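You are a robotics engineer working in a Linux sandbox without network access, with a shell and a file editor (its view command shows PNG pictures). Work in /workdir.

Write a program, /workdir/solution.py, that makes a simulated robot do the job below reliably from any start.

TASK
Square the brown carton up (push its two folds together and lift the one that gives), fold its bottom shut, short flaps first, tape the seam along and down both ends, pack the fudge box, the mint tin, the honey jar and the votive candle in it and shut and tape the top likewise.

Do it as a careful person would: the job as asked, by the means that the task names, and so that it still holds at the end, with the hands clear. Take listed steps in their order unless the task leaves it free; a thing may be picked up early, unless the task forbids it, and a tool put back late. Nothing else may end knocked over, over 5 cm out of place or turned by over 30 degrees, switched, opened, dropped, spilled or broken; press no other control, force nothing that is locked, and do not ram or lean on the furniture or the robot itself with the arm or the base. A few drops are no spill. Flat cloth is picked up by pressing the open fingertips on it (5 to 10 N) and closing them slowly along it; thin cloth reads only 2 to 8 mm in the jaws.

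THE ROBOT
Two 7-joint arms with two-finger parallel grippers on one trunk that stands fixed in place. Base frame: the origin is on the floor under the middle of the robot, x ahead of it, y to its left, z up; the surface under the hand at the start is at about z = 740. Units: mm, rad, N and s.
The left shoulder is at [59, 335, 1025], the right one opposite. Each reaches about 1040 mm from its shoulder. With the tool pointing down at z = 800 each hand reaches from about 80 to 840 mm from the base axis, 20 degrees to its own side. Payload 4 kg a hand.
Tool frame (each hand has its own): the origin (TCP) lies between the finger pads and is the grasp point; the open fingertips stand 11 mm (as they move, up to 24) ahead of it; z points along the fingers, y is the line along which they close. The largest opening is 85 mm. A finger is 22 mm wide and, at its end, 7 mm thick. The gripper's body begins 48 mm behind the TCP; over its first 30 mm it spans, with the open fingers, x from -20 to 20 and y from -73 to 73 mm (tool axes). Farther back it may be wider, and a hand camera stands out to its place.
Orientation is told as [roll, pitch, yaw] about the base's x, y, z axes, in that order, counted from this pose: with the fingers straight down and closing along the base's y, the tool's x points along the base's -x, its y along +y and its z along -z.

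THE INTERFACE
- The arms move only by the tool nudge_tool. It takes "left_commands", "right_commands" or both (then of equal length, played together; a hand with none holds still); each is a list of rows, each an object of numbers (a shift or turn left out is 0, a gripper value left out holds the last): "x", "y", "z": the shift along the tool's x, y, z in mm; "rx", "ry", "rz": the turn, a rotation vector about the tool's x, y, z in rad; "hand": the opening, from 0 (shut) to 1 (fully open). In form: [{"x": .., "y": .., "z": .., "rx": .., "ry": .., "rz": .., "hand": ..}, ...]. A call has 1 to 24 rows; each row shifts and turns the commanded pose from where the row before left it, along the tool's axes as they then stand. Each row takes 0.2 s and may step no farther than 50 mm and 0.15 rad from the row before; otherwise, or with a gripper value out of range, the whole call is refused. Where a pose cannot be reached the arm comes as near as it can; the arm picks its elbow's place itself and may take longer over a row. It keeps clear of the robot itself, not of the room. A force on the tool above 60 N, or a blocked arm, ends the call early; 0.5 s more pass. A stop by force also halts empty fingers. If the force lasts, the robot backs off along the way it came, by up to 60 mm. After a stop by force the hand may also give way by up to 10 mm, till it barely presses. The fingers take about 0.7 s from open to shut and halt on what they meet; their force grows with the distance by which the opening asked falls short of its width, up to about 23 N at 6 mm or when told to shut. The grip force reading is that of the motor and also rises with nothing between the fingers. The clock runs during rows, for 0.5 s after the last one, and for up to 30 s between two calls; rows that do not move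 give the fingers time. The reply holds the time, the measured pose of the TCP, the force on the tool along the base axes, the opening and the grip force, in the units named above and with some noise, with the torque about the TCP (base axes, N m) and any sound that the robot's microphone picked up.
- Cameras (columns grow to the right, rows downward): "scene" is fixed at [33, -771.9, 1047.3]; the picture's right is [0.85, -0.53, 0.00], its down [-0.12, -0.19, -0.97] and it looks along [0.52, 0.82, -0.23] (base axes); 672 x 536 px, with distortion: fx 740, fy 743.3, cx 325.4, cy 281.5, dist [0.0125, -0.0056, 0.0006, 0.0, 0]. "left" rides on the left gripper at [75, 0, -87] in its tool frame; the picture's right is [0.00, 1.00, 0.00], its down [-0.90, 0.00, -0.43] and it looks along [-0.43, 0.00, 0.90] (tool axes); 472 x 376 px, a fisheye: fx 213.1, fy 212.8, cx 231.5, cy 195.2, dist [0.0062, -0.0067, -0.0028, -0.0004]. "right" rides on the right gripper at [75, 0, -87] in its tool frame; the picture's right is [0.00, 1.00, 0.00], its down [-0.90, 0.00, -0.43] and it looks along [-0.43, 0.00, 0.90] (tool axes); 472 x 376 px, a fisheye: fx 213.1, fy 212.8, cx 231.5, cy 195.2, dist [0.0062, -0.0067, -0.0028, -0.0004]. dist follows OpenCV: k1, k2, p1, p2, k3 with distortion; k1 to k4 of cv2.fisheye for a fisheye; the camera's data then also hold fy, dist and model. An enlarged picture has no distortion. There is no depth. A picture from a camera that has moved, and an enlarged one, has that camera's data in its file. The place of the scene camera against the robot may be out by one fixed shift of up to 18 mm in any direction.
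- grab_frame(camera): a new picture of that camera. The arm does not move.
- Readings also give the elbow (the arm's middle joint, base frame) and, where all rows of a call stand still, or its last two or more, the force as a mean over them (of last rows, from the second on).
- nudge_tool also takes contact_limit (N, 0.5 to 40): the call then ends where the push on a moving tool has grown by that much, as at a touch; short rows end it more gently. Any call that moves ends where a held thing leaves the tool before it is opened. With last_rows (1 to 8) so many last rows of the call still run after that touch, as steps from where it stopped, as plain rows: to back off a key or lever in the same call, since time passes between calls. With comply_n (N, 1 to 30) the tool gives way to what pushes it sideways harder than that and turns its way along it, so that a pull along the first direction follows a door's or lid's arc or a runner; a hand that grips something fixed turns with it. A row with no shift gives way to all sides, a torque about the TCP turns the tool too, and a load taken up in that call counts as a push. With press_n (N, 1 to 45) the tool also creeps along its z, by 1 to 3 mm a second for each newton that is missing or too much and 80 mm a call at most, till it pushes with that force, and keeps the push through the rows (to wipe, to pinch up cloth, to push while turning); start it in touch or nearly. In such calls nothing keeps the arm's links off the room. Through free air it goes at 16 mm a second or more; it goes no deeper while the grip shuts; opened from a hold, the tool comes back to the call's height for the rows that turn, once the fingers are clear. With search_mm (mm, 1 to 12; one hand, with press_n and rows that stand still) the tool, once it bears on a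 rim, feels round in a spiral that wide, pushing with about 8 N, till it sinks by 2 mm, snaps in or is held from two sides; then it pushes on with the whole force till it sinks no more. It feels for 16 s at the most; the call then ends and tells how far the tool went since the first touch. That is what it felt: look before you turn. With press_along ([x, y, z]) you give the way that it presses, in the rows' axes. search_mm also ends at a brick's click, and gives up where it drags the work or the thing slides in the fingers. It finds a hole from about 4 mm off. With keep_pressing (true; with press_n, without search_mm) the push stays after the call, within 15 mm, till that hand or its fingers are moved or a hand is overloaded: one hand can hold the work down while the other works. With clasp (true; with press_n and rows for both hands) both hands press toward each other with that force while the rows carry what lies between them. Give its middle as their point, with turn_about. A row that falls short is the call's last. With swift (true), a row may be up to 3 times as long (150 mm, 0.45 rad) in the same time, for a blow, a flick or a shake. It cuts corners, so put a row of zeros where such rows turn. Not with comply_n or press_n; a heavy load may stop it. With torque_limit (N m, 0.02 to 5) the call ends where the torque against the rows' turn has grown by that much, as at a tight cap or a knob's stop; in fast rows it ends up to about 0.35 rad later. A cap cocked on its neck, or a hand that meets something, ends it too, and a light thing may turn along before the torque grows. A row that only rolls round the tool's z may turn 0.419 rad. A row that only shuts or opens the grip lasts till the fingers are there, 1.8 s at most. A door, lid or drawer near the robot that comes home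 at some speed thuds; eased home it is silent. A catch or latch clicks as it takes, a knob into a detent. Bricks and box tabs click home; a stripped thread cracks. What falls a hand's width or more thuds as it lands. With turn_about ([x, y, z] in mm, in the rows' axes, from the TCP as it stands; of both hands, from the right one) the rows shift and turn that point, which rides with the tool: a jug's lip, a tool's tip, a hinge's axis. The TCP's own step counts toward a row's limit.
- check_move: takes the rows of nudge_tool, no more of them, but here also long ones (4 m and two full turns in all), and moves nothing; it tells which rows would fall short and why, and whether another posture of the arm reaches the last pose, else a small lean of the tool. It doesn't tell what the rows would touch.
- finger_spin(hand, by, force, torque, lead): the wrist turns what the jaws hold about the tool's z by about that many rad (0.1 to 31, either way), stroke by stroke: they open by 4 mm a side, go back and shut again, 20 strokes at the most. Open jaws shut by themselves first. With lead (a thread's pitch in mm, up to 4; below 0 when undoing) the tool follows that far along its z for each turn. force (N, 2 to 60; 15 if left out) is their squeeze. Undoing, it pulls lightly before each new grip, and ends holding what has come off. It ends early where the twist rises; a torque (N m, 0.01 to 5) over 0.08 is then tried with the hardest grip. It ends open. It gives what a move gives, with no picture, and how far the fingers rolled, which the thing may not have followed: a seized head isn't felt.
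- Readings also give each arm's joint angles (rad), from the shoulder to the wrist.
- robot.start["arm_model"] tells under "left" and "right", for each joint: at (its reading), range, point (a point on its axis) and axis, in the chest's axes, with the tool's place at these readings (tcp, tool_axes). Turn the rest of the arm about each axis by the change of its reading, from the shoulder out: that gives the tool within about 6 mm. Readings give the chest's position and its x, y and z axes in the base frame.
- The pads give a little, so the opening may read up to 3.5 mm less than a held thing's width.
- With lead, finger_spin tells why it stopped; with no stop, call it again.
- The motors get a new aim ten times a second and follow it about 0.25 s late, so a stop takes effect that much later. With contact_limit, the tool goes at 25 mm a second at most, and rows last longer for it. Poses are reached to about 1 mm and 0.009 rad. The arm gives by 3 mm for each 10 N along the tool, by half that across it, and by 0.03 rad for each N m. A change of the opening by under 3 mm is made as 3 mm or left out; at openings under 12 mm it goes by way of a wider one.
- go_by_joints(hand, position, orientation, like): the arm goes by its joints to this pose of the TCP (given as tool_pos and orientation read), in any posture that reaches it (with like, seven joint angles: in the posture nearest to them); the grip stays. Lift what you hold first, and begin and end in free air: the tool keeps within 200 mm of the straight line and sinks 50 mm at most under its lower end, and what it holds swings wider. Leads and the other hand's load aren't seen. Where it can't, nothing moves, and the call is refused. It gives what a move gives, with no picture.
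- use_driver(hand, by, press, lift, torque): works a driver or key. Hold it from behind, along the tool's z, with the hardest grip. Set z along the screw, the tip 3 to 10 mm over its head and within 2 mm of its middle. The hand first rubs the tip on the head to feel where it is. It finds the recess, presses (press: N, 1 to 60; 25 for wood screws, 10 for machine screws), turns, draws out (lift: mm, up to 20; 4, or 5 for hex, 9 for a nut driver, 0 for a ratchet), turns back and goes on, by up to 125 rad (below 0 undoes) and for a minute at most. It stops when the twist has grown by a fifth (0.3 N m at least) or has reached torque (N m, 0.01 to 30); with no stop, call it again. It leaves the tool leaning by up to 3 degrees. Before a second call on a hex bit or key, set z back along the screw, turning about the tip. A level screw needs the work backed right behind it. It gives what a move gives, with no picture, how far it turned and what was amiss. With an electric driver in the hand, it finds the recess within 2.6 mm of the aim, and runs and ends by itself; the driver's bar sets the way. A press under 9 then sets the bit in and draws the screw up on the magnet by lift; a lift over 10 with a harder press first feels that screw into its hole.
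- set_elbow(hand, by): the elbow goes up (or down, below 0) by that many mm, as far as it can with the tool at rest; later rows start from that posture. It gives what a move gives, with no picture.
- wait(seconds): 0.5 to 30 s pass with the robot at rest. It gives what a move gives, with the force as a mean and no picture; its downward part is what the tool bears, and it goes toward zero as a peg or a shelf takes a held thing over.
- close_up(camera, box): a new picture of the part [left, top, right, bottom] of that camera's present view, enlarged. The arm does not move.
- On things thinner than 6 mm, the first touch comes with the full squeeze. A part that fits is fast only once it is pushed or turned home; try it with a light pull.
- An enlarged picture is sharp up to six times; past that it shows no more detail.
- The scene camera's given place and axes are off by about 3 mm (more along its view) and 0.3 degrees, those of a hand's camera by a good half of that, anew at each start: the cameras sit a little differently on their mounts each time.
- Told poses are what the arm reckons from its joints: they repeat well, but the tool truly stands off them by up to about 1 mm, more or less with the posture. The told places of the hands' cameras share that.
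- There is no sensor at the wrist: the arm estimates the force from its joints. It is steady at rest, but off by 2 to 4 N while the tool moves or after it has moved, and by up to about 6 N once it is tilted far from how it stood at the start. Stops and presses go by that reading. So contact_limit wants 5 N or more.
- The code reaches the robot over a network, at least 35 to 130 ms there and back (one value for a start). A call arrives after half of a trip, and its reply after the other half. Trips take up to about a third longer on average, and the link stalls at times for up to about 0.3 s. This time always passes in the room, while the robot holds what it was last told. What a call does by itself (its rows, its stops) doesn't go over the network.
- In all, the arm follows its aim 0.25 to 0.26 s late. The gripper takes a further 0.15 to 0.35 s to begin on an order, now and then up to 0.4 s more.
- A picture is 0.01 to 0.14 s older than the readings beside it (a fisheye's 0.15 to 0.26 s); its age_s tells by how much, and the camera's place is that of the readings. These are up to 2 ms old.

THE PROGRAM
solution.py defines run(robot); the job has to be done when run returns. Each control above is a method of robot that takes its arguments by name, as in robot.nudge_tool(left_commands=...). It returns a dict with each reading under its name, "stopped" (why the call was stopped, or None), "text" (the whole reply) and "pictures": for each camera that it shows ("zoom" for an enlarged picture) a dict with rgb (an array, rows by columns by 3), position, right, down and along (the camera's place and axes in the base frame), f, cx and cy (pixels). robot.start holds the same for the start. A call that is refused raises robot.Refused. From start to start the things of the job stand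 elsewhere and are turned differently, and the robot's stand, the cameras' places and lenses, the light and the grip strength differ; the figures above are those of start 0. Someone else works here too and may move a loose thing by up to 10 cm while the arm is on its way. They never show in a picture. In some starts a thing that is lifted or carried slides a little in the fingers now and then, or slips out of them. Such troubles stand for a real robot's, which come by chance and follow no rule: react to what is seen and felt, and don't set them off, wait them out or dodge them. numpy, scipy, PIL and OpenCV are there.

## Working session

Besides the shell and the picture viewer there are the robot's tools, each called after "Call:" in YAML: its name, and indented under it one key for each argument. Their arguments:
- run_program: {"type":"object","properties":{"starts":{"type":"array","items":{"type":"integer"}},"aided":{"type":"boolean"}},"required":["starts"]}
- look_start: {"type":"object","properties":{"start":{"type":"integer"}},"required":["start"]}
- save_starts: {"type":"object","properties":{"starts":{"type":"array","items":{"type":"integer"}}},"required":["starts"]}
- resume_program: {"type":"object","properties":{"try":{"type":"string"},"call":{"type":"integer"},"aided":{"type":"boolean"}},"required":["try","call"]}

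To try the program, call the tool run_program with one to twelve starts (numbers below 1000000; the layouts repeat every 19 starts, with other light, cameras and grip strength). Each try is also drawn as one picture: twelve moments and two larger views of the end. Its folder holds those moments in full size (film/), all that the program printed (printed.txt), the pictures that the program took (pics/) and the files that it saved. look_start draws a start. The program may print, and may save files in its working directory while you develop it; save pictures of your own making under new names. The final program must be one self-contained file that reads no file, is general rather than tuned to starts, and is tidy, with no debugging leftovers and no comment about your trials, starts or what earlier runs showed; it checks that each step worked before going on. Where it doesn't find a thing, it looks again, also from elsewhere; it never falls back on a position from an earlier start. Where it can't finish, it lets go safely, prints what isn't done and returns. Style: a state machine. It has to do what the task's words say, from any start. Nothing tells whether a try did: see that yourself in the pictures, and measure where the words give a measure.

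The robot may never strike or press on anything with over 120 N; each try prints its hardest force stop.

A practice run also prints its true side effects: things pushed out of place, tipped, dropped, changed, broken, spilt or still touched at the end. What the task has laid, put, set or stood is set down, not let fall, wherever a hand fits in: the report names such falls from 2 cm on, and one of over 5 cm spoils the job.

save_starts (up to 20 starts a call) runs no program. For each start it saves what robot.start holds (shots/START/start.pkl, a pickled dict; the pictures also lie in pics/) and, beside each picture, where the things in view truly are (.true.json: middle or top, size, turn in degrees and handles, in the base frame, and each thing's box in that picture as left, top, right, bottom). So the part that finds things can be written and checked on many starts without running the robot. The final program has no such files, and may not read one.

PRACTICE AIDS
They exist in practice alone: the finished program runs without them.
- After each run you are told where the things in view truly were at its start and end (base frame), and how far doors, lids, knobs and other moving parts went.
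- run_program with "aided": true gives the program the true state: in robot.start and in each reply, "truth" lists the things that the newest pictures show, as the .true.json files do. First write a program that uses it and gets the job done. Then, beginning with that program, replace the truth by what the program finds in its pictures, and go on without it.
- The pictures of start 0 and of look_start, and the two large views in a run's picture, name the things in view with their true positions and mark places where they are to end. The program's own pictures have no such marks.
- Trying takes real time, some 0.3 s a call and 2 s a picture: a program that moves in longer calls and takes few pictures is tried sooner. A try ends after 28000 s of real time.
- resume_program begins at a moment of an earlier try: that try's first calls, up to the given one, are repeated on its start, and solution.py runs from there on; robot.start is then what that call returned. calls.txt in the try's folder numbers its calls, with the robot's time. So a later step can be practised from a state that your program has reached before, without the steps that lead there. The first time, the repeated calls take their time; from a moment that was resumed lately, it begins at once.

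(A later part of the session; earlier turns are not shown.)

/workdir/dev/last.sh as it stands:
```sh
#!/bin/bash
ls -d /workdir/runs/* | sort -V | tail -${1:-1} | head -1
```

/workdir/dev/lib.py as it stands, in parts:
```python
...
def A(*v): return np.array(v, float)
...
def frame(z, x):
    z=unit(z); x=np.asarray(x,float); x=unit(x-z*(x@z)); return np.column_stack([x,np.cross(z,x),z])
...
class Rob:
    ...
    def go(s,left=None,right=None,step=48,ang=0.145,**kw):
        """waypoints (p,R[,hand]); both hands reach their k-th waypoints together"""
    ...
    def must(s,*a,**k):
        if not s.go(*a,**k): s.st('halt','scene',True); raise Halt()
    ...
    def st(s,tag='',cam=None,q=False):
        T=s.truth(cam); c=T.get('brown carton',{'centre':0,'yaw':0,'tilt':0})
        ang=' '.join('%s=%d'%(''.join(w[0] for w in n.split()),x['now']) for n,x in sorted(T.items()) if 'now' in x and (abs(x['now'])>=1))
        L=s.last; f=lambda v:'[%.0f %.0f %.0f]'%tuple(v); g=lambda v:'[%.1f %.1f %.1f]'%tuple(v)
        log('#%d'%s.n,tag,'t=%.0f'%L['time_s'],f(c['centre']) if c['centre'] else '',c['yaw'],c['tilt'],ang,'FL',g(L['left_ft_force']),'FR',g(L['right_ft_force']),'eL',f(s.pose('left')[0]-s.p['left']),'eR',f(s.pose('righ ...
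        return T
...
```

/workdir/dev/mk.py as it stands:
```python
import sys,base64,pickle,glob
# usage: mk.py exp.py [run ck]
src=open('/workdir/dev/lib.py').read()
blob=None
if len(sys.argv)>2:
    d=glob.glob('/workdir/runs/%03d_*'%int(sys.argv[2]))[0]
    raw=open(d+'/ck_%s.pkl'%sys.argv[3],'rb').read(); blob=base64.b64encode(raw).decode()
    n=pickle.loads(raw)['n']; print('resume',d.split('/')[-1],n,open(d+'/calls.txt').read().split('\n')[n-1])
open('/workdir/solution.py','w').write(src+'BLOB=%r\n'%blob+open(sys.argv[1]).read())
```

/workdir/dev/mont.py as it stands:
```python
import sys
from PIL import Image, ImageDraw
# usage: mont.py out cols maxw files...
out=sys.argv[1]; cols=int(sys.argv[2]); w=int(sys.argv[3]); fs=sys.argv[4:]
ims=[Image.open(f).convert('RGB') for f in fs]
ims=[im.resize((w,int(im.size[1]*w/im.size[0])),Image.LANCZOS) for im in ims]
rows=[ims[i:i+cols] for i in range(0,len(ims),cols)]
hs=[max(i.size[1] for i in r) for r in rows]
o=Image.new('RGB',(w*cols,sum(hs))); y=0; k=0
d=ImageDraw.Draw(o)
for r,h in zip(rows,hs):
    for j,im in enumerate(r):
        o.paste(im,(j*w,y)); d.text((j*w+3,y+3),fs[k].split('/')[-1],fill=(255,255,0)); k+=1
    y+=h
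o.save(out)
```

```bash
cd /workdir; cat $(dev/last.sh)/log.txt | cut -c1-300
```

```text
#90 down t=154 [418 -153 866] -174.0 90 bb=48 bt=5 bw=92 fb=48 ft=-1 lb=89 lt=1 lw=87 rb=91 rt=-1 rw=87 FL [1.2 2.3 -1.4] FR [-1.7 0.1 -2.8] eL [0 -1 1] eR [2 0 -2] g 0/18 22/23
      gun [ 43.27 -16.81  38.27] [-25.6    0.   -24.52] 42 [-0.39, -0.51, 0.0]
#93 yawed t=162 [418 -153 866] -174.0 90 bb=48 bt=5 bw=92 fb=48 ft=-1 lb=89 lt=1 rb=91 rt=-1 rw=87 FL [0.7 2.8 -1.2] FR [0.4 -0.1 -4.0] eL [0 -1 1] eR [1 -0 -2] g 0/19 22/22
      gun [ 43.2  -16.77  38.18] [-25.36  -0.18 -24.47] 43 [0.12, 0.09, 0.09]
[ 0.52  0.59  1.49  1.15 -0.63  1.87 -0.72]
#96 vertical t=166 [418 -153 866] -174.0 90 bb=48 bt=5 bw=92 fb=48 ft=-1 lb=89 lt=1 lw=87 rb=91 rt=-1 rw=87 FL [1.0 2.9 -1.4] FR [-1.3 -0.5 -4.4] eL [0 -1 1] eR [1 -0 -2] g 0/19 22/22
      gun [ 43.25 -17.64  37.9 ] [-25.26  -0.41 -25.  ] 90 [-0.12, 0.03, -0.15]
[-0.07  0.73  0.32  0.71 -1.05  1.96 -1.42] ['brown carton', 'inside', 'mint tin', 'honey jar', 'green tape gun', 'front bottom', 'back bottom', 'right bottom', 'left bottom', 'right wall', 'left wall', 'back wall', 'front top', 'right top', 'left top', 'back top']
#98 roof t=174 [418 -153 866] -174.0 90 bb=48 bt=5 bw=92 fb=48 ft=-1 lb=89 lt=1 lw=87 rb=91 rt=-1 rw=87 FL [0.4 1.3 -0.4] FR [0.6 -0.5 -5.3] eL [1 -1 2] eR [1 -0 -2] g 62/0 22/23 [1.28 0.8  0.16 0.89 0.14 1.38 1.84] [-0.07  0.73  0.32  0.71 -1.05  1.96 -1.42]
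#100 h1 t=177 [418 -152 866] -174.0 90 bb=59 bt=5 bw=92 fb=62 lb=89 lt=1 lw=87 rb=91 rt=-1 rw=87 FL [-0.3 0.9 1.6] FR [0.5 -0.5 -5.3] eL [0 -1 3] eR [1 -0 -2] g 43/0 22/23
#102 h2 t=179 [418 -152 866] -174.0 90 bb=74 bt=5 bw=92 fb=76 lb=89 lt=1 lw=87 rb=91 rt=-1 rw=87 FL [0.0 0.8 3.7] FR [0.4 -0.6 -5.3] eL [1 -2 5] eR [1 -0 -2] g 24/2 22/23
#104 h3 t=180 [418 -152 866] -174.0 90 bb=90 bt=5 bw=92 fb=90 lb=89 lt=1 lw=87 rb=91 rt=-1 rw=87 FL [1.0 2.6 8.3] FR [0.5 -0.5 -5.3] eL [1 -1 8] eR [1 -0 -2] g 24/0 22/23
#105 pic t=180 [418 -152 866] -174.0 90 bb=90 bt=5 bw=92 fb=90 lb=89 rb=91 rt=-1 rw=87 FL [1.0 2.6 8.3] FR [0.5 -0.5 -5.3] eL [1 -1 8] eR [1 -0 -2] g 24/0 22/23
MARK hold 105 t=180.2
#107 at wall t=182 [418 -152 866] -174.0 90 bb=90 bt=5 bw=92 fb=90 lb=89 lw=87 rb=91 rt=-1 rw=87 FL [1.1 2.6 8.8] FR [-0.3 -1.0 -2.6] eL [1 -2 8] eR [0 1 -1] g 24/0 22/23
      gun [ 43.65 -16.96  38.54] [-25.48   0.14 -25.2 ] 90 [-0.27, 0.1, 0.03]
#108 s 128 t=183 [418 -152 866] -174.0 90 bb=90 bt=5 bw=92 fb=90 lb=89 lw=87 rb=91 rt=-1 rw=87 FL [1.1 2.5 8.4] FR [1.3 -1.6 -3.0] eL [1 -2 8] eR [1 -0 -1] g 24/0 22/23
      gun [ 43.99 -17.49  38.12] [-25.87  -0.38 -24.78] 90 [-0.31, 0.25, 0.06]
#109 s 125 t=184 [418 -152 866] -174.0 90 bb=90 bt=5 bw=92 fb=90 lb=89 lw=87 rb=91 rt=-1 rw=87 FL [1.2 2.6 8.6] FR [0.6 -0.9 -3.5] eL [1 -2 8] eR [1 -0 -1] g 24/0 22/23
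      gun [ 43.44 -17.09  37.74] [-25.76  -0.16 -24.45] 90 [-0.27, 0.07, -0.08]
#110 s 122 t=184 [418 -152 866] -174.0 90 bb=90 bt=5 bw=92 fb=90 lb=89 lw=87 rb=91 rt=-1 rw=87 FL [1.1 2.5 8.7] FR [3.5 -1.2 -4.5] eL [1 -2 8] eR [1 -0 -0] g 24/0 22/23
      gun [ 43.49 -16.95  38.18] [-25.23  -0.16 -24.89] 90 [0.08, -0.14, -0.03]
#111 s 119 t=185 [417 -152 867] -174.0 90 bb=90 bt=5 bw=92 fb=90 lb=89 lw=87 rb=91 rt=-1 rw=87 FL [0.0 2.4 8.9] FR [5.8 -0.3 -4.5] eL [0 -2 8] eR [2 0 -1] g 24/0 22/23
      gun [ 43.68 -17.91  37.99] [-25.21   0.36 -25.08] 90 [-0.1, -0.29, 0.26]
#112 z -35 t=186 [417 -152 867] -174.0 90 bb=90 bt=5 bw=92 fb=90 lb=90 lw=87 rb=91 rt=-1 rw=87 FL [-0.3 2.5 9.2] FR [4.4 -0.5 -5.7] eL [0 -2 8] eR [2 0 -2] g 24/0 22/23
      gun [ 43.23 -17.9   38.17] [-25.63   0.44 -24.92] 90 [-0.02, -0.36, 0.03]
#113 z -20 t=187 [417 -152 867] -174.0 90 bb=90 bt=5 bw=92 fb=90 lb=90 lw=87 rb=91 rt=-1 rw=87 FL [-0.5 2.6 9.2] FR [3.7 0.7 -5.5] eL [0 -2 8] eR [2 -0 -1] g 24/0 22/23
      gun [ 43.94 -17.13  38.11] [-25.5    0.11 -24.3 ] 90 [-0.47, -0.57, -0.01]
#114 z -5 t=188 [417 -152 867] -174.0 90 bb=90 bt=5 bw=92 fb=90 lb=90 lw=87 rb=91 rt=-1 rw=87 FL [-0.7 2.4 9.3] FR [3.4 0.1 -4.1] eL [0 -2 8] eR [2 0 -2] g 24/0 22/23
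      gun [ 43.02 -17.18  38.21] [-25.63   0.29 -25.05] 90 [-0.38, -0.51, 0.03]
#115 pic t=188 [417 -152 867] -174.0 90 bb=90 bt=5 bw=92 fb=90 lb=90 lw=87 rb=91 rt=-1 rw=87 FL [-0.7 2.4 9.3] FR [3.4 0.1 -4.1] eL [0 -2 8] eR [2 0 -2] g 24/0 22/23
#116 a 30 t=190 [417 -152 866] -174.0 90 bb=90 bt=5 bw=92 fb=90 lb=90 lw=87 rb=91 rt=-1 rw=87 FL [0.4 2.3 9.2] FR [1.1 0.9 -2.6] eL [1 -2 8] eR [2 -0 -0] g 24/0 22/23
      gun [ 43.9  -17.26  37.78] [-25.51   0.22 -24.59] 90 [-0.23, -0.51, -0.1]
#117 a 60 t=190 [417 -152 866] -174.0 90 bb=90 bt=5 bw=92 fb=90 lb=90 lw=87 rb=91 rt=-1 rw=87 FL [0.3 2.4 9.2] FR [3.7 -0.6 -2.5] eL [1 -2 8] eR [1 0 -1] g 24/0 22/23
      gun [ 43.73 -17.28  37.68] [-25.75   0.21 -24.62] 90 [-0.24, -0.37, 0.1]
   TXT heard: rip
#118 a 90 t=191 [417 -152 866] -174.0 90 bb=90 bt=5 bw=92 fb=90 lb=90 lw=87 rb=91 rt=-1 rw=87 FL [0.3 2.5 8.9] FR [5.8 0.7 -3.7] eL [0 -2 8] eR [2 -0 -0] g 24/0 22/23
      gun [ 42.87 -17.25  38.  ] [-25.47   0.49 -24.36] 90 [-0.05, -0.45, 0.15]
#119 s 90 t=192 [415 -154 866] -174.0 90 bb=90 bt=6 bw=92 fb=90 lb=90 lw=87 rb=90 rt=-1 rw=87 FL [-2.6 1.0 8.6] FR [7.8 0.5 0.8] eL [-2 -3 8] eR [3 1 2] g 24/0 24/23
      gun [ 42.95 -22.03  36.75] [-25.44   2.42 -23.88] 89 [0.18, -1.2, 0.03]
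#120 s 50 t=194 [415 -154 866] -174.0 90 bb=90 bt=6 bw=92 fb=90 lb=90 lw=87 rb=90 rt=-1 rw=87 FL [-2.4 0.6 8.2] FR [8.2 0.3 4.2] eL [-2 -3 8] eR [3 1 5] g 24/0 31/21
      gun [ 41.79 -30.5   33.41] [-25.26   6.54 -22.5 ] 83 [0.03, -1.27, 0.28]
   TXT heard: snap
#121 s 10 t=195 [415 -154 866] -174.0 90 bb=90 bt=6 bw=92 fb=90 lb=90 lw=87 rb=90 rt=-1 rw=87 FL [-2.6 0.6 7.9] FR [0.2 1.4 0.1] eL [-2 -3 8] eR [1 -0 -0] g 24/0 22/23
      gun [ 53.74 -15.86  23.4 ] [-32.43  -0.05 -13.9 ] 72 [-0.58, 0.18, 0.03]
#122 pic t=195 [415 -154 866] -174.0 90 bb=90 bt=6 bw=92 fb=90 lb=90 lw=87 rb=90 rt=-1 rw=87 FL [-2.6 0.6 7.9] FR [0.2 1.4 0.1] eL [-2 -3 8] eR [1 -0 -0] g 24/0 22/23
#123 pic t=195 [415 -154 866] -174.0 90 bb=90 bt=6 bw=92 fb=90 lb=90 lw=87 rb=90 rt=-1 rw=87 FL [-2.6 0.6 7.9] FR [0.2 1.4 0.1] eL [-2 -3 8] eR [1 -0 -0] g 24/0 22/23
#124 pic t=195 [415 -154 866] -174.0 90 bb=90 bt=6 bw=92 fb=90 lb=90 lw=87 rb=90 rt=-1 rw=87 FL [-2.6 0.6 7.9] FR [0.2 1.4 0.1] eL [-2 -3 8] eR [1 -0 -0] g 24/0 22/23
MARK half 124 t=195.2
```

```bash
cd /workdir; d=$(dev/last.sh); ls $d/pics/*.png; python3 dev/mont.py /tmp/m.png 3 460 $(ls $d/pics/*.png | tail -7 | grep -v -e xxx | sed -n '1,2p;4,7p')
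```

```text
/workdir/runs/026_start0/pics/122_right.png
/workdir/runs/026_start0/pics/126_right.png
/workdir/runs/026_start0/pics/129_right.png
/workdir/runs/026_start0/pics/139_scene.png
/workdir/runs/026_start0/pics/140_left.png
/workdir/runs/026_start0/pics/142_right.png
/workdir/runs/026_start0/pics/150_right.png
/workdir/runs/026_start0/pics/158_left.png
/workdir/runs/026_start0/pics/159_right.png
/workdir/runs/026_start0/pics/160_scene.png
```

View /tmp/m.png

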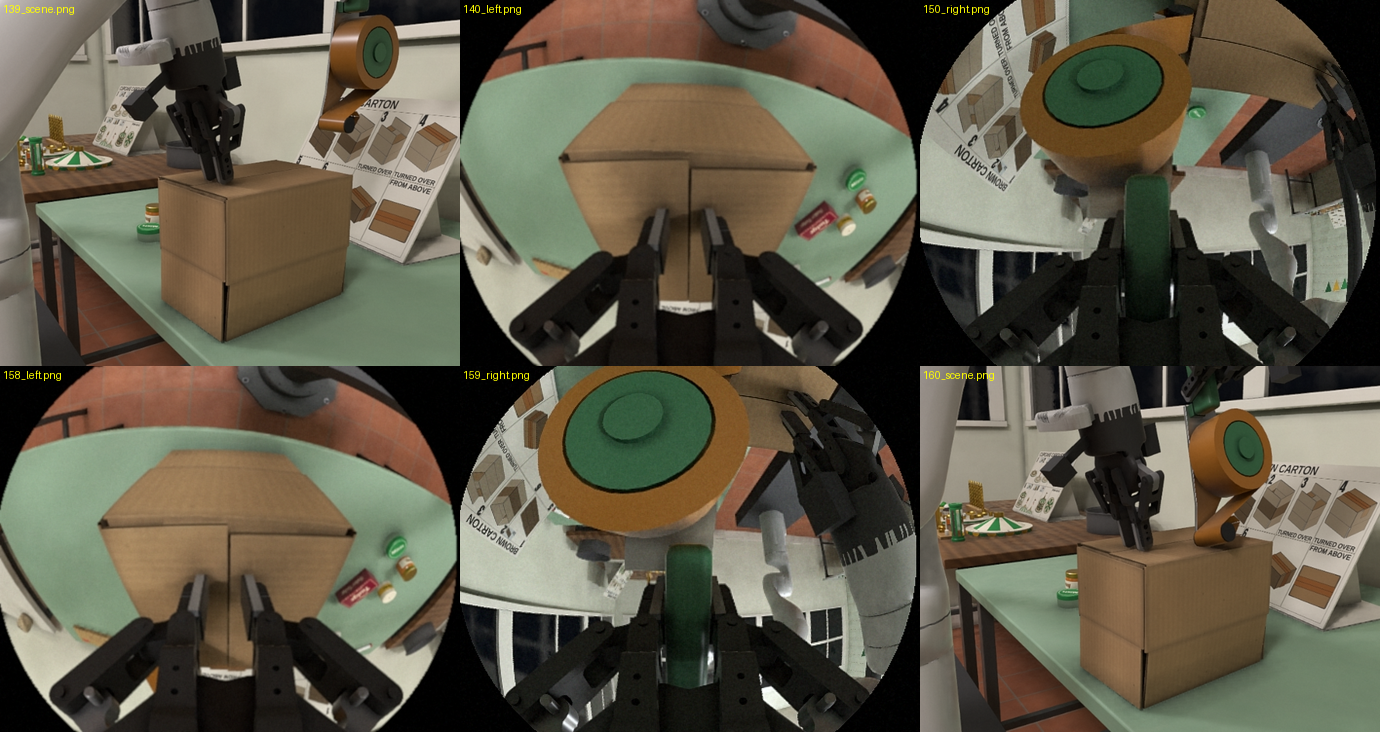

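```bash
cd /workdir; d=$(dev/last.sh); ls $d/film; cat $d/printed.txt | tail -5; python3 - <<'E'
from PIL import Image
import glob
d='runs/026_start0/'
fs=sorted(glob.glob(d+'film/*'))[-4:]
ims=[]
for f in fs:
    im=Image.open(f); print(im.size)
    w,h=im.size; ims.append(im.crop((int(w*0.4),int(h*0.0),int(w*0.8),int(h*0.5))).resize((600,600*h*5//(w*4)),Image.LANCZOS))
im=Image.open(d+'pics/160_scene.png').crop((330,40,600,330)).resize((600,644),Image.LANCZOS)
im2=Image.open(d+'pics/139_scene.png').crop((400,0,650,270)).resize((600,644),Image.LANCZOS)
o=Image.new('RGB',(1200,644)); o.paste(im,(0,0)); o.paste(im2,(600,0)); o.save('/tmp/m.png')
E
```

```text
00_149s.png
01_159s.png
02_159s.png
03_171s.png
04_180s.png
05_180s.png
06_180s.png
07_180s.png
08_190s.png
09_195s.png
10_195s.png
11_195s.png
(640, 400)
(640, 400)
(640, 400)
(640, 400)
```

View /tmp/m.png

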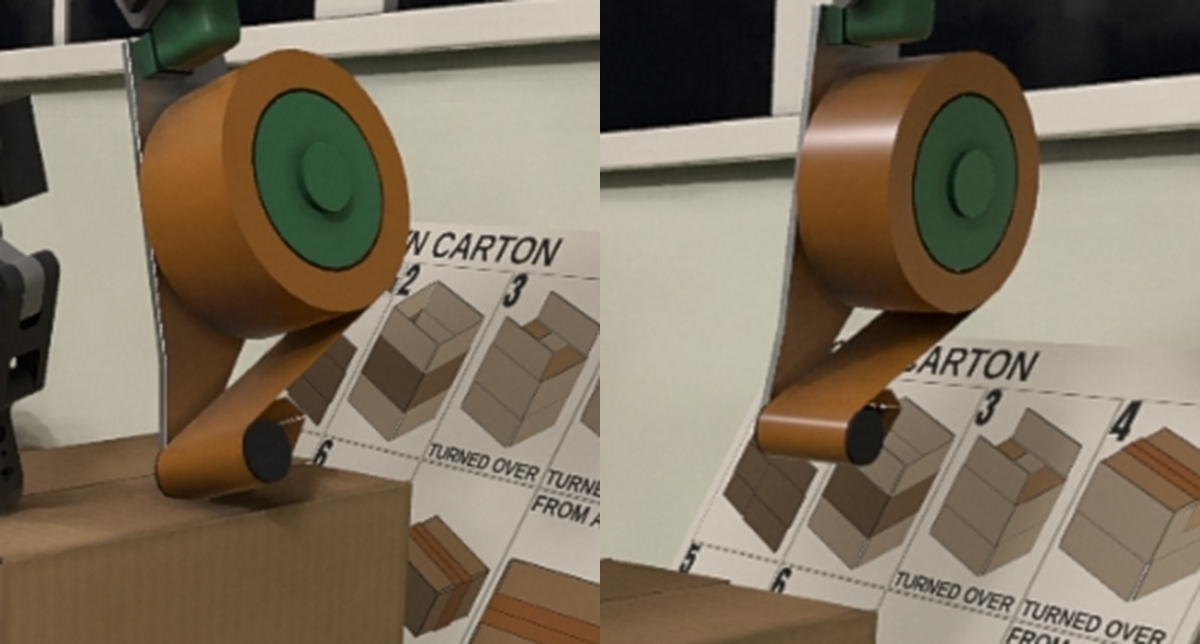

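```bash
cd /workdir; cat > dev/e3.py <<'E'
def main(b):
    c,e1,e2=b.c,b.e1,b.e2
    b.must(right=[(b.p['right']+Z*60,None),(b.p['right']+Z*80-Y*200,None)]); b.st('up')
    b.must(left=[(b.p['left']+Z*60,None)]); b.st('free','scene')
    R=frame(A(0,-0.3,-1),X)
    b.must(left=[(A(500,-130,1020),R,1)]); b.st('look','left')
    R=frame(A(-0.1,-0.5,-1),X)
    b.go(left=[(A(560,-130,960),R,1)]); b.st('look','left')
E
python3 dev/mk.py dev/e3.py 26 half
```

```text
resume 026_start0 124 124 195.3 s grab_frame
```

Call:
resume_program:
  try: "026_start0"
  call: 124
  aided: true

```text
start 0: the program ran to its end; ended at 207 s after 7 calls; force stops 0; side effects: favor gun is still touched; picture: runs/027_start0/film.png
truly, at the start (base frame, mm): brown carton middle [431.0, -118.0, 742.0], turned -86.0 degrees; fudge box middle [534.0, 71.0, 755.0], turned -25.0 degrees; brown carton inside top [386.0, -121.0, 818.0], turned -86.0 degrees; mint tin middle [408.0, 101.0, 752.0], turned 139.0 degrees; honey jar middle [459.0, 184.0, 761.0], turned -97.0 degrees; votive candle middle [539.0, 175.0, 759.0], turned -90.0 degrees; brown carton back top flap middle [530.0, -261.0, 751.0], turned to 0.0 degrees (shut 90.0, open 0.0); brown carton back wall middle [442.0, -268.0, 751.0], turned to 178.0 degrees (shut 90.0, open 0.0); brown carton right top flap middle [529.0, -296.0, 744.0], turned to -0.0 degrees (shut 90.0, open 0.0); brown carton right wall middle [444.0, -303.0, 744.0], turned to 2.0 degrees (shut 90.0, open 0.0); brown carton front top flap middle [519.0, -112.0, 742.0], turned to 0.0 degrees (shut 90.0, open 0.0); brown carton left top flap middle [513.0, -77.0, 748.0], turned to 0.0 degrees (shut 90.0, open 0.0); brown carton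 left wall middle [428.0, -83.0, 748.0], turned to 2.0 degrees (shut 90.0, open 0.0); brown carton back bottom flap middle [353.0, -274.0, 751.0], turned to 0.0 degrees (shut 90.0, open 0.0); brown carton right bottom flap middle [360.0, -309.0, 744.0], turned to -0.0 degrees (shut 90.0, open 0.0); brown carton front bottom flap middle [342.0, -125.0, 742.0], turned to 0.0 degrees (shut 90.0, open 0.0)
truly, at the end (base frame, mm): brown carton middle [416.0, -152.0, 866.0], turned -174.0 degrees; fudge box middle [534.0, 71.0, 755.0], turned -25.0 degrees; mint tin middle [408.0, 101.0, 752.0], turned 139.0 degrees; honey jar middle [459.0, 184.0, 761.0], turned -97.0 degrees; votive candle middle [539.0, 175.0, 759.0], turned -90.0 degrees; green tape gun middle [485.0, -431.0, 1142.0], turned -85.0 degrees; brown carton left bottom flap middle [494.0, -220.0, 914.0], turned to 89.2 degrees (shut 90.0, open 0.0); brown carton left wall middle [532.0, -217.0, 866.0], turned to 87.4 degrees (shut 90.0, open 0.0); brown carton front bottom flap middle [419.0, -183.0, 940.0], turned to 53.1 degrees (shut 90.0, open 0.0); brown carton back bottom flap middle [423.0, -276.0, 940.0], turned to 53.1 degrees (shut 90.0, open 0.0); brown carton left top flap middle [531.0, -217.0, 781.0], turned to 1.3 degrees (shut 90.0, open 0.0); brown carton front top flap middle [416.0, -153.0, 778.0], turned to 0.6 degrees (shut 90.0, open 0.0); brown carton back wall middle [426.0, -306.0, 866.0], turned to 92.6 degrees (shut 90.0, open 0.0); brown carton right bottom flap middle [348.0, -239.0, 913.0], turned to 89.9 degrees (shut 90.0, open 0.0); brown carton back top flap middle [426.0, -302.0, 778.0], turned to 5.1 degrees (shut 90.0, open 0.0); brown carton right wall middle [310.0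, -241.0, 866.0], turned to 87.4 degrees (shut 90.0, open 0.0)
truly, parts that move: brown carton back top flap turns from 90 (shut) to 0 (open) degrees: 0 at the start, 0 to 6.5 on the way, 5.1 at the end; brown carton back wall turns from 90 (shut) to 0 (open) degrees: 178 at the start, 92.5 to 178 on the way, 92.6 at the end; brown carton right top flap turns from 90 (shut) to 0 (open) degrees: -0 at the start, -1.4 to -0 on the way, -1.4 at the end; brown carton right wall turns from 90 (shut) to 0 (open) degrees: 2 at the start, 2 to 87.5 on the way, 87.4 at the end; brown carton front top flap turns from 90 (shut) to 0 (open) degrees: 0 at the start, -1.2 to 0.6 on the way, 0.6 at the end; brown carton left top flap turns from 90 (shut) to 0 (open) degrees: 0 at the start, 0 to 1.3 on the way, 1.3 at the end; brown carton left wall turns from 90 (shut) to 0 (open) degrees: 2 at the start, 2 to 87.4 on the way, 87.4 at the end; brown carton back bottom flap turns from 90 (shut) to 0 (open) degrees: 0 at the start, 0 to 90.3 on the way, 53.1 at the end
```

```bash
cd /workdir; d=$(dev/last.sh); cat $d/log.txt | cut -c1-200;  python3 dev/mont.py /tmp/m.png 2 560 $(ls $d/pics/*left.png | tail -2)
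```

```text
#125 up t=199 [415 -154 866] -174.0 90 bb=90 bt=6 bw=92 fb=90 lb=90 lt=1 rb=90 rt=-1 rw=87 FL [-2.2 0.6 7.8] FR [-0.5 -0.2 -3.2] eL [-2 -3 8] eR [1 1 -1] g 24/0 22/23
   TXT heard: rip
#127 free t=201 [416 -152 866] -174.0 90 bb=53 bt=5 bw=92 fb=53 lb=89 lt=1 rb=89 rt=-1 rw=87 FL [-0.4 1.0 -0.4] FR [-0.1 -0.7 -2.8] eL [0 -1 1] eR [1 1 -2] g 26/0 22/22
#129 look t=206 [416 -152 866] -174.0 90 bb=53 bt=5 bw=92 fb=53 lb=89 lt=1 lw=87 rb=89 rw=87 FL [0.0 0.1 -1.1] FR [2.0 -1.4 -4.3] eL [1 -1 2] eR [2 1 -1] g 85/0 22/23
#131 look t=207 [416 -152 866] -174.0 90 bb=53 bt=5 bw=92 fb=53 lb=89 lt=1 lw=87 rb=89 rw=87 FL [1.3 0.4 0.0] FR [0.7 0.0 -4.8] eL [-0 -2 3] eR [1 1 -1] g 85/0 22/23
```

View /tmp/m.png

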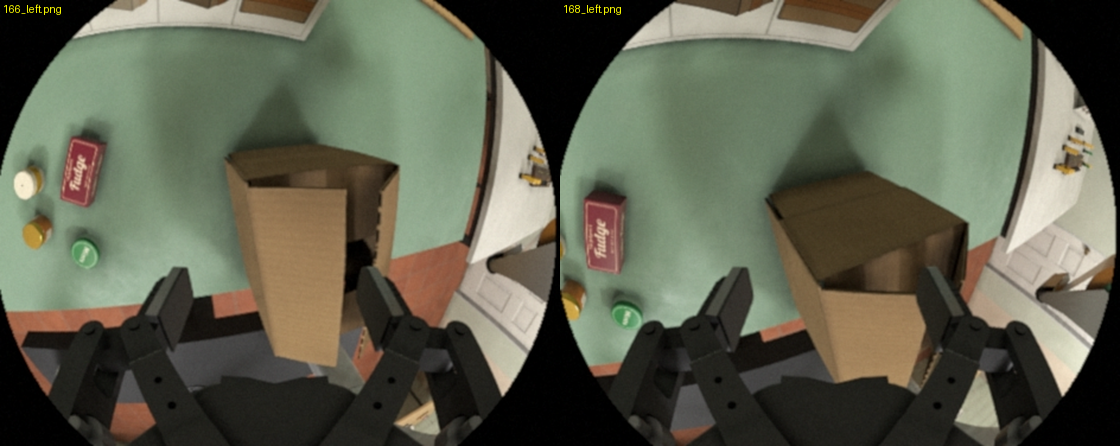

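```bash
cd /workdir; for r in 003 004 005 006 007 008; do d=$(ls -d runs/${r}_*); echo == $d; (cat $d/log.txt 2>/dev/null || cat $d/printed.txt) | grep -v TXT | cut -c1-130 | awk 'NR%3==0' | head -7; done; sed -n '/^def main/,$p' runs/017_start0/solution.py | cut -c1-200
```

```text
== runs/003_start0
 [-0.   -0.57 -0.82]] [[ 0.07 -1.   -0.  ]
over t=3 [431.0, -118.0, 742.0] -86.0 0 bt=0 bw=178 fb=0 ft=0 lb=0 lt=0 lw=2 rb=0 rt=0 rw=2 FL [1.6, 2.3, -0.3] FR [2.0, 0.8, -0.1
in -276 t=6 [431.0, -118.0, 742.0] -86.0 0 bt=0 bw=178 fb=0 ft=0 lb=0 lt=0 lw=2 rb=0 rt=0 rw=2 FL [0.3, 3.1, -0.9] FR [0.3, 0.4, -
in -268 t=8 [431.0, -118.0, 742.0] -86.0 0 bt=0 bw=178 fb=0 ft=0 lb=0 lt=0 lw=2 rb=0 rt=0 rw=2 FL [0.3, 3.3, -0.9] FR [-1.5, -1.6,
th 20 t=12 [431.0, -118.0, 742.0] -86.0 0 bt=0 bw=178 fb=0 ft=0 lb=0 lt=0 lw=2 rb=0 rt=0 rw=2 FL [0.2, 3.2, -0.9] FR [1.4, 1.1, -2
th 60 t=17 [431.0, -118.0, 742.0] -86.0 0 bb=0 bt=0 bw=178 fb=0 ft=0 lb=0 lt=0 lw=2 rt=0 rw=2 FL [0.1, 3.2, -0.9] FR [1.6, -0.8, -
th 100 t=21 [431.0, -118.0, 742.0] -86.0 0 bb=0 bt=0 bw=178 fb=0 ft=0 lb=0 lt=0 lw=2 rt=0 rw=2 FL [0.1, 3.0, -0.9] FR [-0.1, 0.7, 
== runs/004_start0
over t=22 [431 -118 742] -86.0 0 bb=0 bt=0 bw=178 lb=0 lt=0 lw=2 rb=0 rt=0 rw=2 FL [-0.2 1.0 1.1] FR [0.7 0.9 -2.2] eL [0 1 -1] eR
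in -276 t=25 [431 -118 742] -86.0 0 bb=0 bt=0 bw=178 lb=0 lt=0 lw=2 rb=0 rt=0 rw=2 FL [1.2 3.0 -0.2] FR [-0.6 -0.5 0.0] eL [0 0 -0
in -268 t=28 [431 -115 742] -86.0 0 bb=0 bt=0 bw=178 lb=0 lt=0 lw=2 rb=0 rt=0 rw=2 FL [1.2 3.4 0.0] FR [1.9 -0.1 -1.2] eL [0 1 -0]
th 20 t=31 [432 -111 748] -86.0 3 bb=0 bt=0 bw=178 lb=0 lt=0 lw=2 rb=0 rt=0 rw=2 FL [1.1 9.7 1.6] FR [-1.0 -8.7 -0.6] eL [1 4 -0] 
FAR right [  1.4  -20.87   5.84] [0.065, 0.422, 0.063, 1.977, 0.007, 0.74, -1.525]
th 75 t=38 [430 -54 742] -90.0 0 bt=0 bw=178 fb=0 ft=0 lb=0 lt=0 lw=2 rb=0 rt=0 rw=2 FL [2.0 1.8 -0.2] FR [2.6 0.3 0.0] eL [3 15 1
back t=45 [430 -54 742] -90.0 0 bt=0 bw=178 fb=0 ft=0 lb=0 lt=0 lw=2 rb=0 rt=0 rw=2 FL [0.8 2.4 -1.6] FR [0.7 1.3 -0.6] eL [3 15 1
== runs/005_start0
over t=29 [431 -118 742] -86.0 0 bw=178 fb=0 ft=0 lb=0 lt=0 lw=2 rb=0 rt=0 rw=2 FL [-0.4 1.2 -1.2] FR [0.1 -0.1 -0.7] eL [1 0 1] e
in -274 t=32 [431 -118 742] -86.0 0 bw=178 fb=0 ft=0 lb=0 lt=0 lw=2 rb=0 rt=0 rw=2 FL [0.7 2.0 -1.0] FR [-0.4 -0.2 0.6] eL [1 -0 1
in -265 t=34 [432 -115 742] -86.0 0 bb=0 bw=178 fb=0 lb=0 lt=0 lw=2 rb=0 rt=0 rw=2 FL [0.1 5.5 1.8] FR [-0.9 -5.5 -1.0] eL [1 2 0]
in -256 t=36 [432 -110 742] -86.0 0 bb=0 bw=178 fb=0 lb=0 lt=0 lw=2 rb=0 rt=0 rw=2 FL [0.2 11.3 3.4] FR [0.3 -13.5 -0.6] eL [2 7 0
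== runs/006_start0
in -253 6 t=38 [432 -109 743] -86.0 1 bb=0 bt=0 bw=178 fb=0 lb=0 lt=0 lw=2 rb=0 rt=0 rw=2 FL [-0.1 13.6 4.1] FR [0.3 -16.5 -0.2] e
in -248 15 t=40 [432 -106 746] -86.0 2 bb=0 bw=178 fb=0 ft=0 lb=0 lt=0 lw=2 rb=0 rt=0 rw=2 FL [-0.1 16.9 5.0] FR [1.4 -18.1 0.0] e
in -240 20 t=42 [432 -102 747] -86.0 3 bb=0 bw=178 fb=0 ft=0 lb=0 lt=0 lw=2 rb=0 rt=0 rw=2 FL [-0.8 22.7 6.8] FR [2.2 -25.3 0.3] e
== runs/007_start0
d 14 742.0 0 [2.0, 2.0] F [-0.8, 22.8, 6.3] [2.1, -23.0, -0.6] tilt 1.3 -1.1
TRIAL 4 0 15 0
pic t=40 [430 -121 747] -86.0 3 bb=0 bt=0 bw=174 lb=0 lt=0 lw=5 rb=0 rt=0 rw=5 FL [-1.2 22.1 -0.4] FR [1.1 -21.5 -0.8] eL [-1 14 -
== runs/008_start0
th 12 t=37 [430 -122 742] -86.0 0 bb=0 bt=0 bw=178 lb=0 lt=0 lw=2 rb=0 rt=0 rw=2 FL [0.3 0.9 -1.0] FR [-0.3 0.5 1.7] eL [-1 27 -10
th 45 t=42 [430 -122 742] -86.0 0 bb=0 bt=0 bw=178 lb=0 lt=0 lw=2 rb=0 rt=0 rw=2 FL [1.2 2.0 -1.1] FR [0.3 0.6 0.4] eL [-1 27 -10]
th 90 t=49 [430 -122 742] -86.0 0 bb=0 bt=0 bw=178 fb=0 ft=0 lw=2 rb=0 rt=0 rw=2 FL [0.5 1.6 -0.3] FR [-0.2 1.0 1.2] eL [-2 26 -10
wait t=60 [430 -122 742] -86.0 0 bb=0 bt=0 bw=178 ft=0 lb=0 lt=0 lw=2 rb=0 rw=2 FL [2.2 0.2 0.2] FR [-1.9 1.1 0.1] eL [-2 26 -11] 
def main(b):
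    eu,ev,o=b.eu,b.ev,b.o
    P=lambda u,v,z:o+eu*u+ev*v+Z*z
    T=b.truth(None)
    h=np.array(T['left bottom']['pivot'])
    def F(a,r=50,extra=0):
        R=rot(eu,-15)@frame(-Z,eu)
        d=-eu*cosd(a)-Z*sind(a); n=Z*cosd(a)-eu*sind(a)
        c=h+d*r+n*(3.5+extra)
        return (c-R[:,2]*tip(0)-eu*10,R,0)
    b.must(left=[F(0,55,35),F(0,55,10)]); b.st('over',q=True)
    def arc(a0,a1):
        b.must(left=[F(a,55) for a in np.linspace(a0,a1,int(abs(a1-a0)/12)+2)[1:]]); b.st('a %d'%a1)
    arc(0,60); arc(60,80); arc(80,92); b.st('pic','scene'); arc(92,10)
    b.must(left=[F(10,50,60)]); b.st('free')
    b.must(right=[(b.p['right']+Z*5+ev*8,None),(b.p['right']+Z*15+ev*15,None),(b.p['right']+Z*40,None)],step=8); T=b.st('released','scene')
    b.mark('locked')
    c=(np.array(T['brown carton']['centre'])+T['back wall']['centre'])/2; log(c)
    Rl=frame(-ev,-eu); Rr=frame(ev,-eu)
    def C(c,gap,Q=np.eye(3)):
        return [(c+Q@(s*ev*(78+gap+tip(0))),Q@R,0) for s,R in ((1,Rl),(-1,Rr))]
    hi=C(c+Z*170,60); lo=C(c,25)
    b.must(left=[hi[0],lo[0]],right=[hi[1],lo[1]]); b.st('beside','scene',q=True)
    def both(ws,**k): b.must(left=[w[0] for w in ws],right=[w[1] for w in ws],**k)
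    both([C(c,3),C(c,-4)],step=8); b.st('clasp')
    b.mark('clasp')
    both([C(c+Z*35,-4)],step=20); b.st('lift')
    both([C(c+Z*(35+40*sind(2*a))+Z*a/9-X*a/3,-4,rot(Z,-4*a/90)@rot(ev,a)) for a in np.linspace(0,90,13)[1:]]); T=b.st('turned','scene',q=True)
    c2=c-X*30; c2[2]=740+125.5; Q=rot(Z,-4)@rot(ev,90)
    both([C(c2,-4,Q)],step=10); b.st('down')
    both([C(c2,5,Q),C(c2,30,Q)],step=10); T=b.st('released','scene')
    for k,x in T.items():
        if 'pivot' in x: log(k,x['centre'],x['pivot'])
    b.mark('stood')
```

```bash
cd /workdir; cat runs/007_start0/log.txt | grep -v TXT | cut -c1-150 | head -30; sed -n '/^def main/,$p' runs/007_start0/solution.py | cut -c1-200; sed -n '/^def main/,$p' runs/021_start0/solution.py | cut -c1-200;  sed -n '/^def main/,$p' runs/022_start0/solution.py | cut -c1-200
```

```text
TRIAL 4 4 0 0
d 8 742.0 0 [2.0, 2.0] F [0.3, 14.0, 3.1] [1.7, -12.1, -0.3] tilt 0.7 -0.6
d 14 742.0 0 [2.0, 2.0] F [-0.8, 22.8, 6.3] [2.1, -23.0, -0.6] tilt 1.3 -1.1
d 20 742.0 0 [2.0, 2.0] F [-3.3, 31.9, 9.8] [2.3, -31.7, -1.0] tilt 2.0 -1.6
STOP stopped in row 5 (left hand): the held thing left the tool; the commanded pose is now the measured one
TRIAL 4 0 15 0
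d 8 750.0 2 [2.0, 2.0] F [-0.7, 14.1, -1.2] [1.1, -11.6, 0.2] tilt 1.1 -0.4
d 14 747.0 3 [5.3, 5.3] F [-1.2, 22.1, -0.4] [1.1, -21.5, -0.8] tilt 1.7 -0.8
pic t=40 [430 -121 747] -86.0 3 bb=0 bt=0 bw=174 lb=0 lt=0 lw=5 rb=0 rt=0 rw=5 FL [-1.2 22.1 -0.4] FR [1.1 -21.5 -0.8] eL [-1 14 -4] eR [1 -12 1]
def main(b):
    hf=A(518,-157.5,913); hn=A(296,-189,913)
    c=(hf+hn)/2; e1=unit(hf-hn); e2=np.cross(Z,e1); b.c,b.e1,b.e2=c,e1,e2
    def F(s,a,r=50,extra=0):
        inw=-s*e1
        R=rot(e1,-14 if s>0 else 4)@frame(-Z,-inw)
        d=Z*cosd(a)+inw*sind(a); n=-inw*cosd(a)+Z*sind(a)
        p=c-e2*(12 if s>0 else 0)-inw*110+d*r+n*(3.5+extra)-inw*10*np.clip((90-a)/12,-1,1)
        return (p-R[:,2]*tip(0),R,0)
    up=lambda w,z:(w[0]+Z*z,w[1],w[2])
    b.must(left=[(b.p['left']+Y*10,frame(-Y-Z*.3,Z-X*.6)),(b.p['left']+Z*170+Y*10,frame(-Y-Z,Z-X))],right=[(b.p['right']-Y*10,frame(Y-Z*.3,Z-X*.6)),(b.p['right']+Z*170-Y*10,frame(Y-Z,Z-X))]); b.st('up
    b.must(left=[up(F(1,20,50,10),35),F(1,20,50,10)],right=[up(F(-1,0,50,15),70),F(-1,0,50,15)]); b.st('at','scene',q=True)
    def arc(a0,a1,lag=0):
        aa=np.linspace(a0,a1,int(abs(a1-a0)/12)+2)[1:]
        b.must(left=[F(1,max(a,20)) for a in aa],right=[F(-1,a) for a in aa]); b.st('a %d'%a1)
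    b.mark('short')
    arc(0,30); arc(30,60); arc(60,90); arc(90,120); b.st('pic','scene'); arc(120,50); arc(50,135); arc(135,150); b.st('pic','scene',q=True); arc(150,165); arc(165,50)
    b.must(left=[up(F(1,50),50)],right=[up(F(-1,50),80)]); b.st('up','scene')
    b.mark('bent')
def main(b):
    c=A(407,-172.5,917); e1=unit(A(222,29,0)); e2=np.cross(Z,e1)
    def F(s,a,r=52,extra=0,c=c):
        inw=-s*e2
        R=rot(e1,-s*(25+a*0.2))@frame(-Z,rot(Z,-s*0)@-inw)
        d=Z*cosd(a)+inw*sind(a); n=-inw*cosd(a)+Z*sind(a)
        p=c-inw*75+d*r+n*(3.5+extra)
        k=np.clip((a-(90-25-a*0.2))/10,-1,1)
        return (p-R[:,2]*tip(0)-R[:,0]*10*k,R,0)
    up=lambda w,z:(w[0]+Z*z,w[1],w[2])
    b.must(left=[up(F(1,0,52,30),70),F(1,0,52,12)],right=[up(F(-1,0,52,30),70),F(-1,0,52,12)]); b.st('at','scene',q=True)
    def arc(a0,a1):
        aa=np.linspace(a0,a1,int(abs(a1-a0)/12)+2)[1:]
        b.must(left=[F(1,a) for a in aa],right=[F(-1,a) for a in aa]); b.st('a %d'%a1)
    arc(0,30); arc(30,60); arc(60,90); arc(90,98); b.st('pic','scene')
    c2=c+A(20,-90,0)
    b.must(left=[F(1,98,c=c2)],right=[F(-1,98,c=c2)],step=20); b.st('moved',q=True)
    aa=(80,65,50,35)
    b.must(left=[F(1,a,c=c2) for a in aa]+[up(F(1,35,52,20,c2),40)],right=[F(-1,a,c=c2) for a in aa]+[up(F(-1,35,52,20,c2),40)]); T=b.st('rest','scene')
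    for k,x in T.items():
        if 'pivot' in x: log(k,x['centre'],x['pivot'])
    b.mark('long')
    gu=A(cosd(36),sind(36),0); gw=np.cross(Z,gu); g0=A(527,-513,769)
    p=g0-gu*45-gw*17+Z*7; R=frame(-Z,gu)
    b.must(right=[(p+Z*200,R,0.6),(p+Z*80,R)]); T=b.st('above','right',q=True); log(T.get('green tape gun'))
    b.must(right=[(p,R)],step=25); b.must(right=[(None,None,0)]); b.call('wait',seconds=0.5); T=b.st('grip','right'); log(T.get('green tape gun'))
    b.must(right=[(p+Z*30,R)],step=10); b.call('wait',seconds=1); T=b.st('lift'); log(T.get('green tape gun'),b.last['right_ft_torque'])
    b.must(right=[(p+Z*150,R)],step=30); b.call('wait',seconds=3); T=b.st('lift','right'); log(T.get('green tape gun'),b.last['right_ft_torque'])
    b.mark('gun')
```

```bash
cd /workdir; for r in 009 010 011 012 013 014 015 016; do d=$(ls -d runs/${r}_*); echo == $d; cat $d/log.txt | grep -v TXT | sed -E 's/\[[0-9 -]+\] -?[0-9.]+ ([0-9]+) .*rw=(-?[0-9]+).*FL (\[[^]]*\]).*/T\1 rw=\2 \3/; s/ t=[0-9]+//' | cut -c1-50 | tr '\n' '|' | cut -c1-700; echo; done
```

```text
== runs/009_start0
start T3 rw=5 [-1.2 22.1 -0.4]|th 8 T5 rw=7 [-1.1 12.6 -1.7]|th 12 T7 rw=7 [-0.3 7.7 -0.4]|th 20 T11 rw=7 [0.0 9.3 0.0]|th 30 T23 rw=25 [0.3 10.1 1.1]|th 45 T39 rw=41 [-0.6 13.6 7.8]|th 60 T55 rw=58 [-2.5 14.9 16.3]|th 75 T72 rw=76 [-2.9 10.7 20.6]|th 90 T87 rw=93 [-2.8 8.9 24.8]|th 95 T92 rw=99 [-2.4 9.4 24.9]|STOP stopped in row 13 (left hand): the held thing|back T34 rw=40 [0.1 -0.3 0.4]|wait T0 rw=36 [-0.2 -0.2 0.3]|

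== runs/010_start0
start T3 rw=5 [-1.2 22.1 -0.4]|th 8 T6 rw=8 [-2.2 22.1 -0.4]|th 12 T11 rw=12 [-0.8 16.0 0.9]|th 20 T19 rw=21 [0.5 11.3 1.0]|th 30 T29 rw=31 [1.6 8.6 1.8]|th 45 T44 rw=46 [-0.8 8.5 6.4]|th 60 T59 rw=62 [-0.9 7.1 5.7]|th 75 T74 rw=78 [1.4 5.0 6.2]|th 85 T84 rw=88 [0.6 6.4 7.9]|pic T84 rw=88 [0.6 6.4 7.9]|right away T84 rw=84 [0.3 3.0 7.1]|th 100 T99 rw=99 [0.6 2.5 9.4]|th 115 T114 rw=114 [0.9 -0.7 9.6]|STOP stopped in row 5 (left hand): the held thing |th 130 T164 rw=61 [0.6 0.5 0.0]|th 140 T164 rw=59 [0.5 1.5 0.7]|th 150 T165 rw=52 [0.3 1.7 0.0]|pic T165 rw=52 [0.3 1.7 0.0]|th 130 T165 rw=52 [0.0 -0.3 -0.8]|th 110 T165 rw=52 [0.7 0.0 -1.0]|pic T165 rw=52 [0.7 0.0 -1.0]|up T165 rw=52 [0.3 1.1 

== runs/011_start0
start T84 rw=84 [0.3 3.0 7.1]|{'name': 'brown carton left bottom flap', 'centre'|tilt T87 rw=86 [0.5 3.4 7.8]|sq T89 rw=88 [-0.3 3.6 8.3]|left wall [434.0, -168.0, 965.0] [439.0, -242.0, 9|left bottom [349.0, -173.0, 965.0] [387.0, -171.0,|left top [519.0, -162.0, 965.0] [481.0, -164.0, 96|front bottom [340.0, -99.0, 853.0] [378.0, -97.0, |front top [517.0, -87.0, 853.0] [479.0, -90.0, 853|back wall [439.0, -247.0, 854.0] [439.0, -247.0, 7|back bottom [351.0, -253.0, 854.0] [389.0, -250.0,|back top [528.0, -241.0, 854.0] [490.0, -243.0, 85|right wall [434.0, -173.0, 742.0] [429.0, -98.0, 7|right bottom [350.0, -178.0, 742.0] [388.0, -176.0|right top [519.0, -167.0, 742.0] [481.0, -169.0, 7|o

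== runs/012_start0
start T89 rw=88 [-0.3 3.6 8.3]|press T89 rw=88 [0.1 3.3 8.2]|STOP stopped in row 2 (left hand): the held thing |left off T88 rw=86 [0.0 1.0 -0.2]|sq T9 rw=32 [-0.1 1.0 -0.1]|jump left [ 0.95  0.17  0.07  2.18 -0.03  0.48  2.|over T10 rw=32 [-0.7 1.0 -0.3]|a 15 T7 rw=24 [0.0 1.3 0.7]|a 30 T7 rw=17 [-1.1 0.8 1.0]|a -5 T10 rw=18 [-0.2 1.5 -1.6]|a 60 T8 rw=2 [-0.5 0.4 2.5]|a 0 T10 rw=10 [0.1 1.3 -1.3]|a 90 T18 rw=2 [-5.9 3.2 16.0]|pic T18 rw=2 [-5.9 3.2 16.0]|a 10 T9 rw=9 [0.8 1.1 -0.9]|pic T9 rw=9 [0.8 1.1 -0.9]|a 110 T0 rw=12 [-2.8 3.0 -0.5]|a 125 T0 rw=12 [-2.2 2.8 -0.4]|pic T0 rw=12 [-2.2 2.8 -0.4]|a 20 T0 rw=12 [0.6 1.2 -1.3]|pic T0 rw=12 [0.6 1.2 -1.3]|free T0 rw=12 [0.5 2.0 -2.4]|

== runs/013_start0
#2 over T0 rw=2 [0.7 0.9 0.5]|#4 d8 T2 rw=2 [0.8 14.1 -1.7]|#5 d14 T3 rw=4 [-0.5 23.4 -0.7]|#6 20 T19 rw=21 [0.5 12.3 2.2]|#7 85 T86 rw=87 [-3.3 4.8 9.0]|#8 press T93 rw=94 [-2.8 6.1 18.6]|STOP stopped in row 3 (left hand): the held thing |#10 right away T73 rw=66 [0.4 1.6 -0.5]|MARK held 10.2|#11 over T79 rw=135 [5.0 17.2 -13.6]|#12 a 20 T80 rw=135 [6.1 20.2 -11.5]|#13 a 40 T81 rw=135 [8.2 21.1 -11.6]|#14 a 0 T74 rw=135 [7.6 16.6 -1.1]|#15 a 60 T82 rw=135 [11.1 22.9 -11.7]|#16 a 0 T70 rw=135 [9.0 18.5 -0.2]|#17 a 85 T84 rw=135 [13.6 28.8 -12.5]|#18 pic T84 rw=135 [13.6 28.8 -12.5]|#19 a 10 T73 rw=135 [9.3 18.2 0.3]|#20 free T52 rw=135 [2.1 5.5 -1.9]|#22 released T76 rw=130 [1.1 1.5 -1.2]|MA

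== runs/014_start0
#0 start T93 rw=94 [-2.8 6.1 18.6]|    w 62.5 68.4 8.1 0.1|#1 out T93 rw=94 [-2.5 4.5 17.0]|    w 70.0 68.4 6.6 0.4|#2 out T93 rw=94 [-2.1 3.4 16.1]|    w 70.4 68.4 6.0 0.9|#3 out T93 rw=93 [-1.3 2.3 15.0]|    w 70.0 68.8 5.3 0.8|STOP stopped in row 1 (left hand): the held thing |#5 open T90 rw=89 [0.3 2.5 -1.4]|    w 66.8 85.1 0.3 0.0|#6 away T76 rw=72 [0.9 2.4 -1.5]|    w 66.8 85.1 0.1 0.1|

== runs/015_start0
#2 over T0 rw=2 [0.6 1.1 0.6]|#4 d8 T2 rw=2 [0.3 13.4 -1.7]|#5 d14 T3 rw=4 [-0.1 22.0 0.0]|#6 20 T19 rw=21 [-0.4 12.4 1.7]|#7 83 T83 rw=88 [0.2 4.8 7.8]|MARK up 7.0|#8 press T83 rw=88 [-1.0 5.7 14.0]|#9 right away T83 rw=83 [-0.6 4.9 14.4]|#11 square T87 rw=87 [-1.5 4.1 15.8]|MARK held 11.3|[ 388. -176.  965.] [ 388.8 -181.1  963.5]|#12 over T0 rw=32 [0.8 1.3 -0.5]|#13 a 20 T0 rw=32 [1.2 1.6 -1.2]|#14 a 40 T0 rw=32 [1.0 1.6 -1.1]|#15 a 0 T0 rw=32 [1.1 1.6 -1.2]|#16 a 60 T0 rw=32 [1.2 1.5 -1.2]|#17 a 0 T0 rw=32 [1.1 1.5 -1.1]|#18 a 85 T0 rw=32 [1.1 1.3 -1.2]|#19 pic T0 rw=32 [1.1 1.3 -1.2]|#20 a 10 T0 rw=32 [1.2 1.5 -1.2]|#21 free T0 rw=32 [1.4 1.7 -1.4]|#23 released T0 rw=32 [-0.2 1.1 -0.4]|

== runs/016_start0
#2 over T0 rw=2 [0.6 0.8 0.4]|#4 d8 T2 rw=2 [0.4 13.2 -1.2]|#5 d14 T3 rw=4 [0.3 22.8 -0.5]|#6 20 T19 rw=20 [0.4 11.6 1.9]|#7 83 T83 rw=88 [0.3 3.8 6.3]|MARK up 7.8|#8 right over T82 rw=82 [0.5 3.1 5.5]|#9 pressed T82 rw=81 [0.7 4.9 5.6]|#10 left off T81 rw=81 [0.2 0.1 -0.7]|#12 square T91 rw=90 [0.3 -0.3 -0.7]|MARK held 12.2|[ 390. -190.  966.] [ 388.8 -181.1  963.5]|#13 over T91 rw=90 [-1.0 2.1 -0.4]|#14 a 20 T91 rw=90 [1.2 0.9 5.6]|#15 a 40 T91 rw=90 [-1.0 1.6 4.9]|#16 a 0 T91 rw=90 [1.3 2.0 -1.1]|#17 a 60 T91 rw=90 [-3.1 2.0 4.9]|#18 a 0 T91 rw=90 [0.2 1.1 -0.1]|#19 a 85 T92 rw=91 [-14.7 4.1 10.8]|#20 pic T92 rw=91 [-14.7 4.1 10.8]|#21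 a 10 T91 rw=91 [1.0 0.4 -1.4]|#22 free T91 rw=91 [0.7
```

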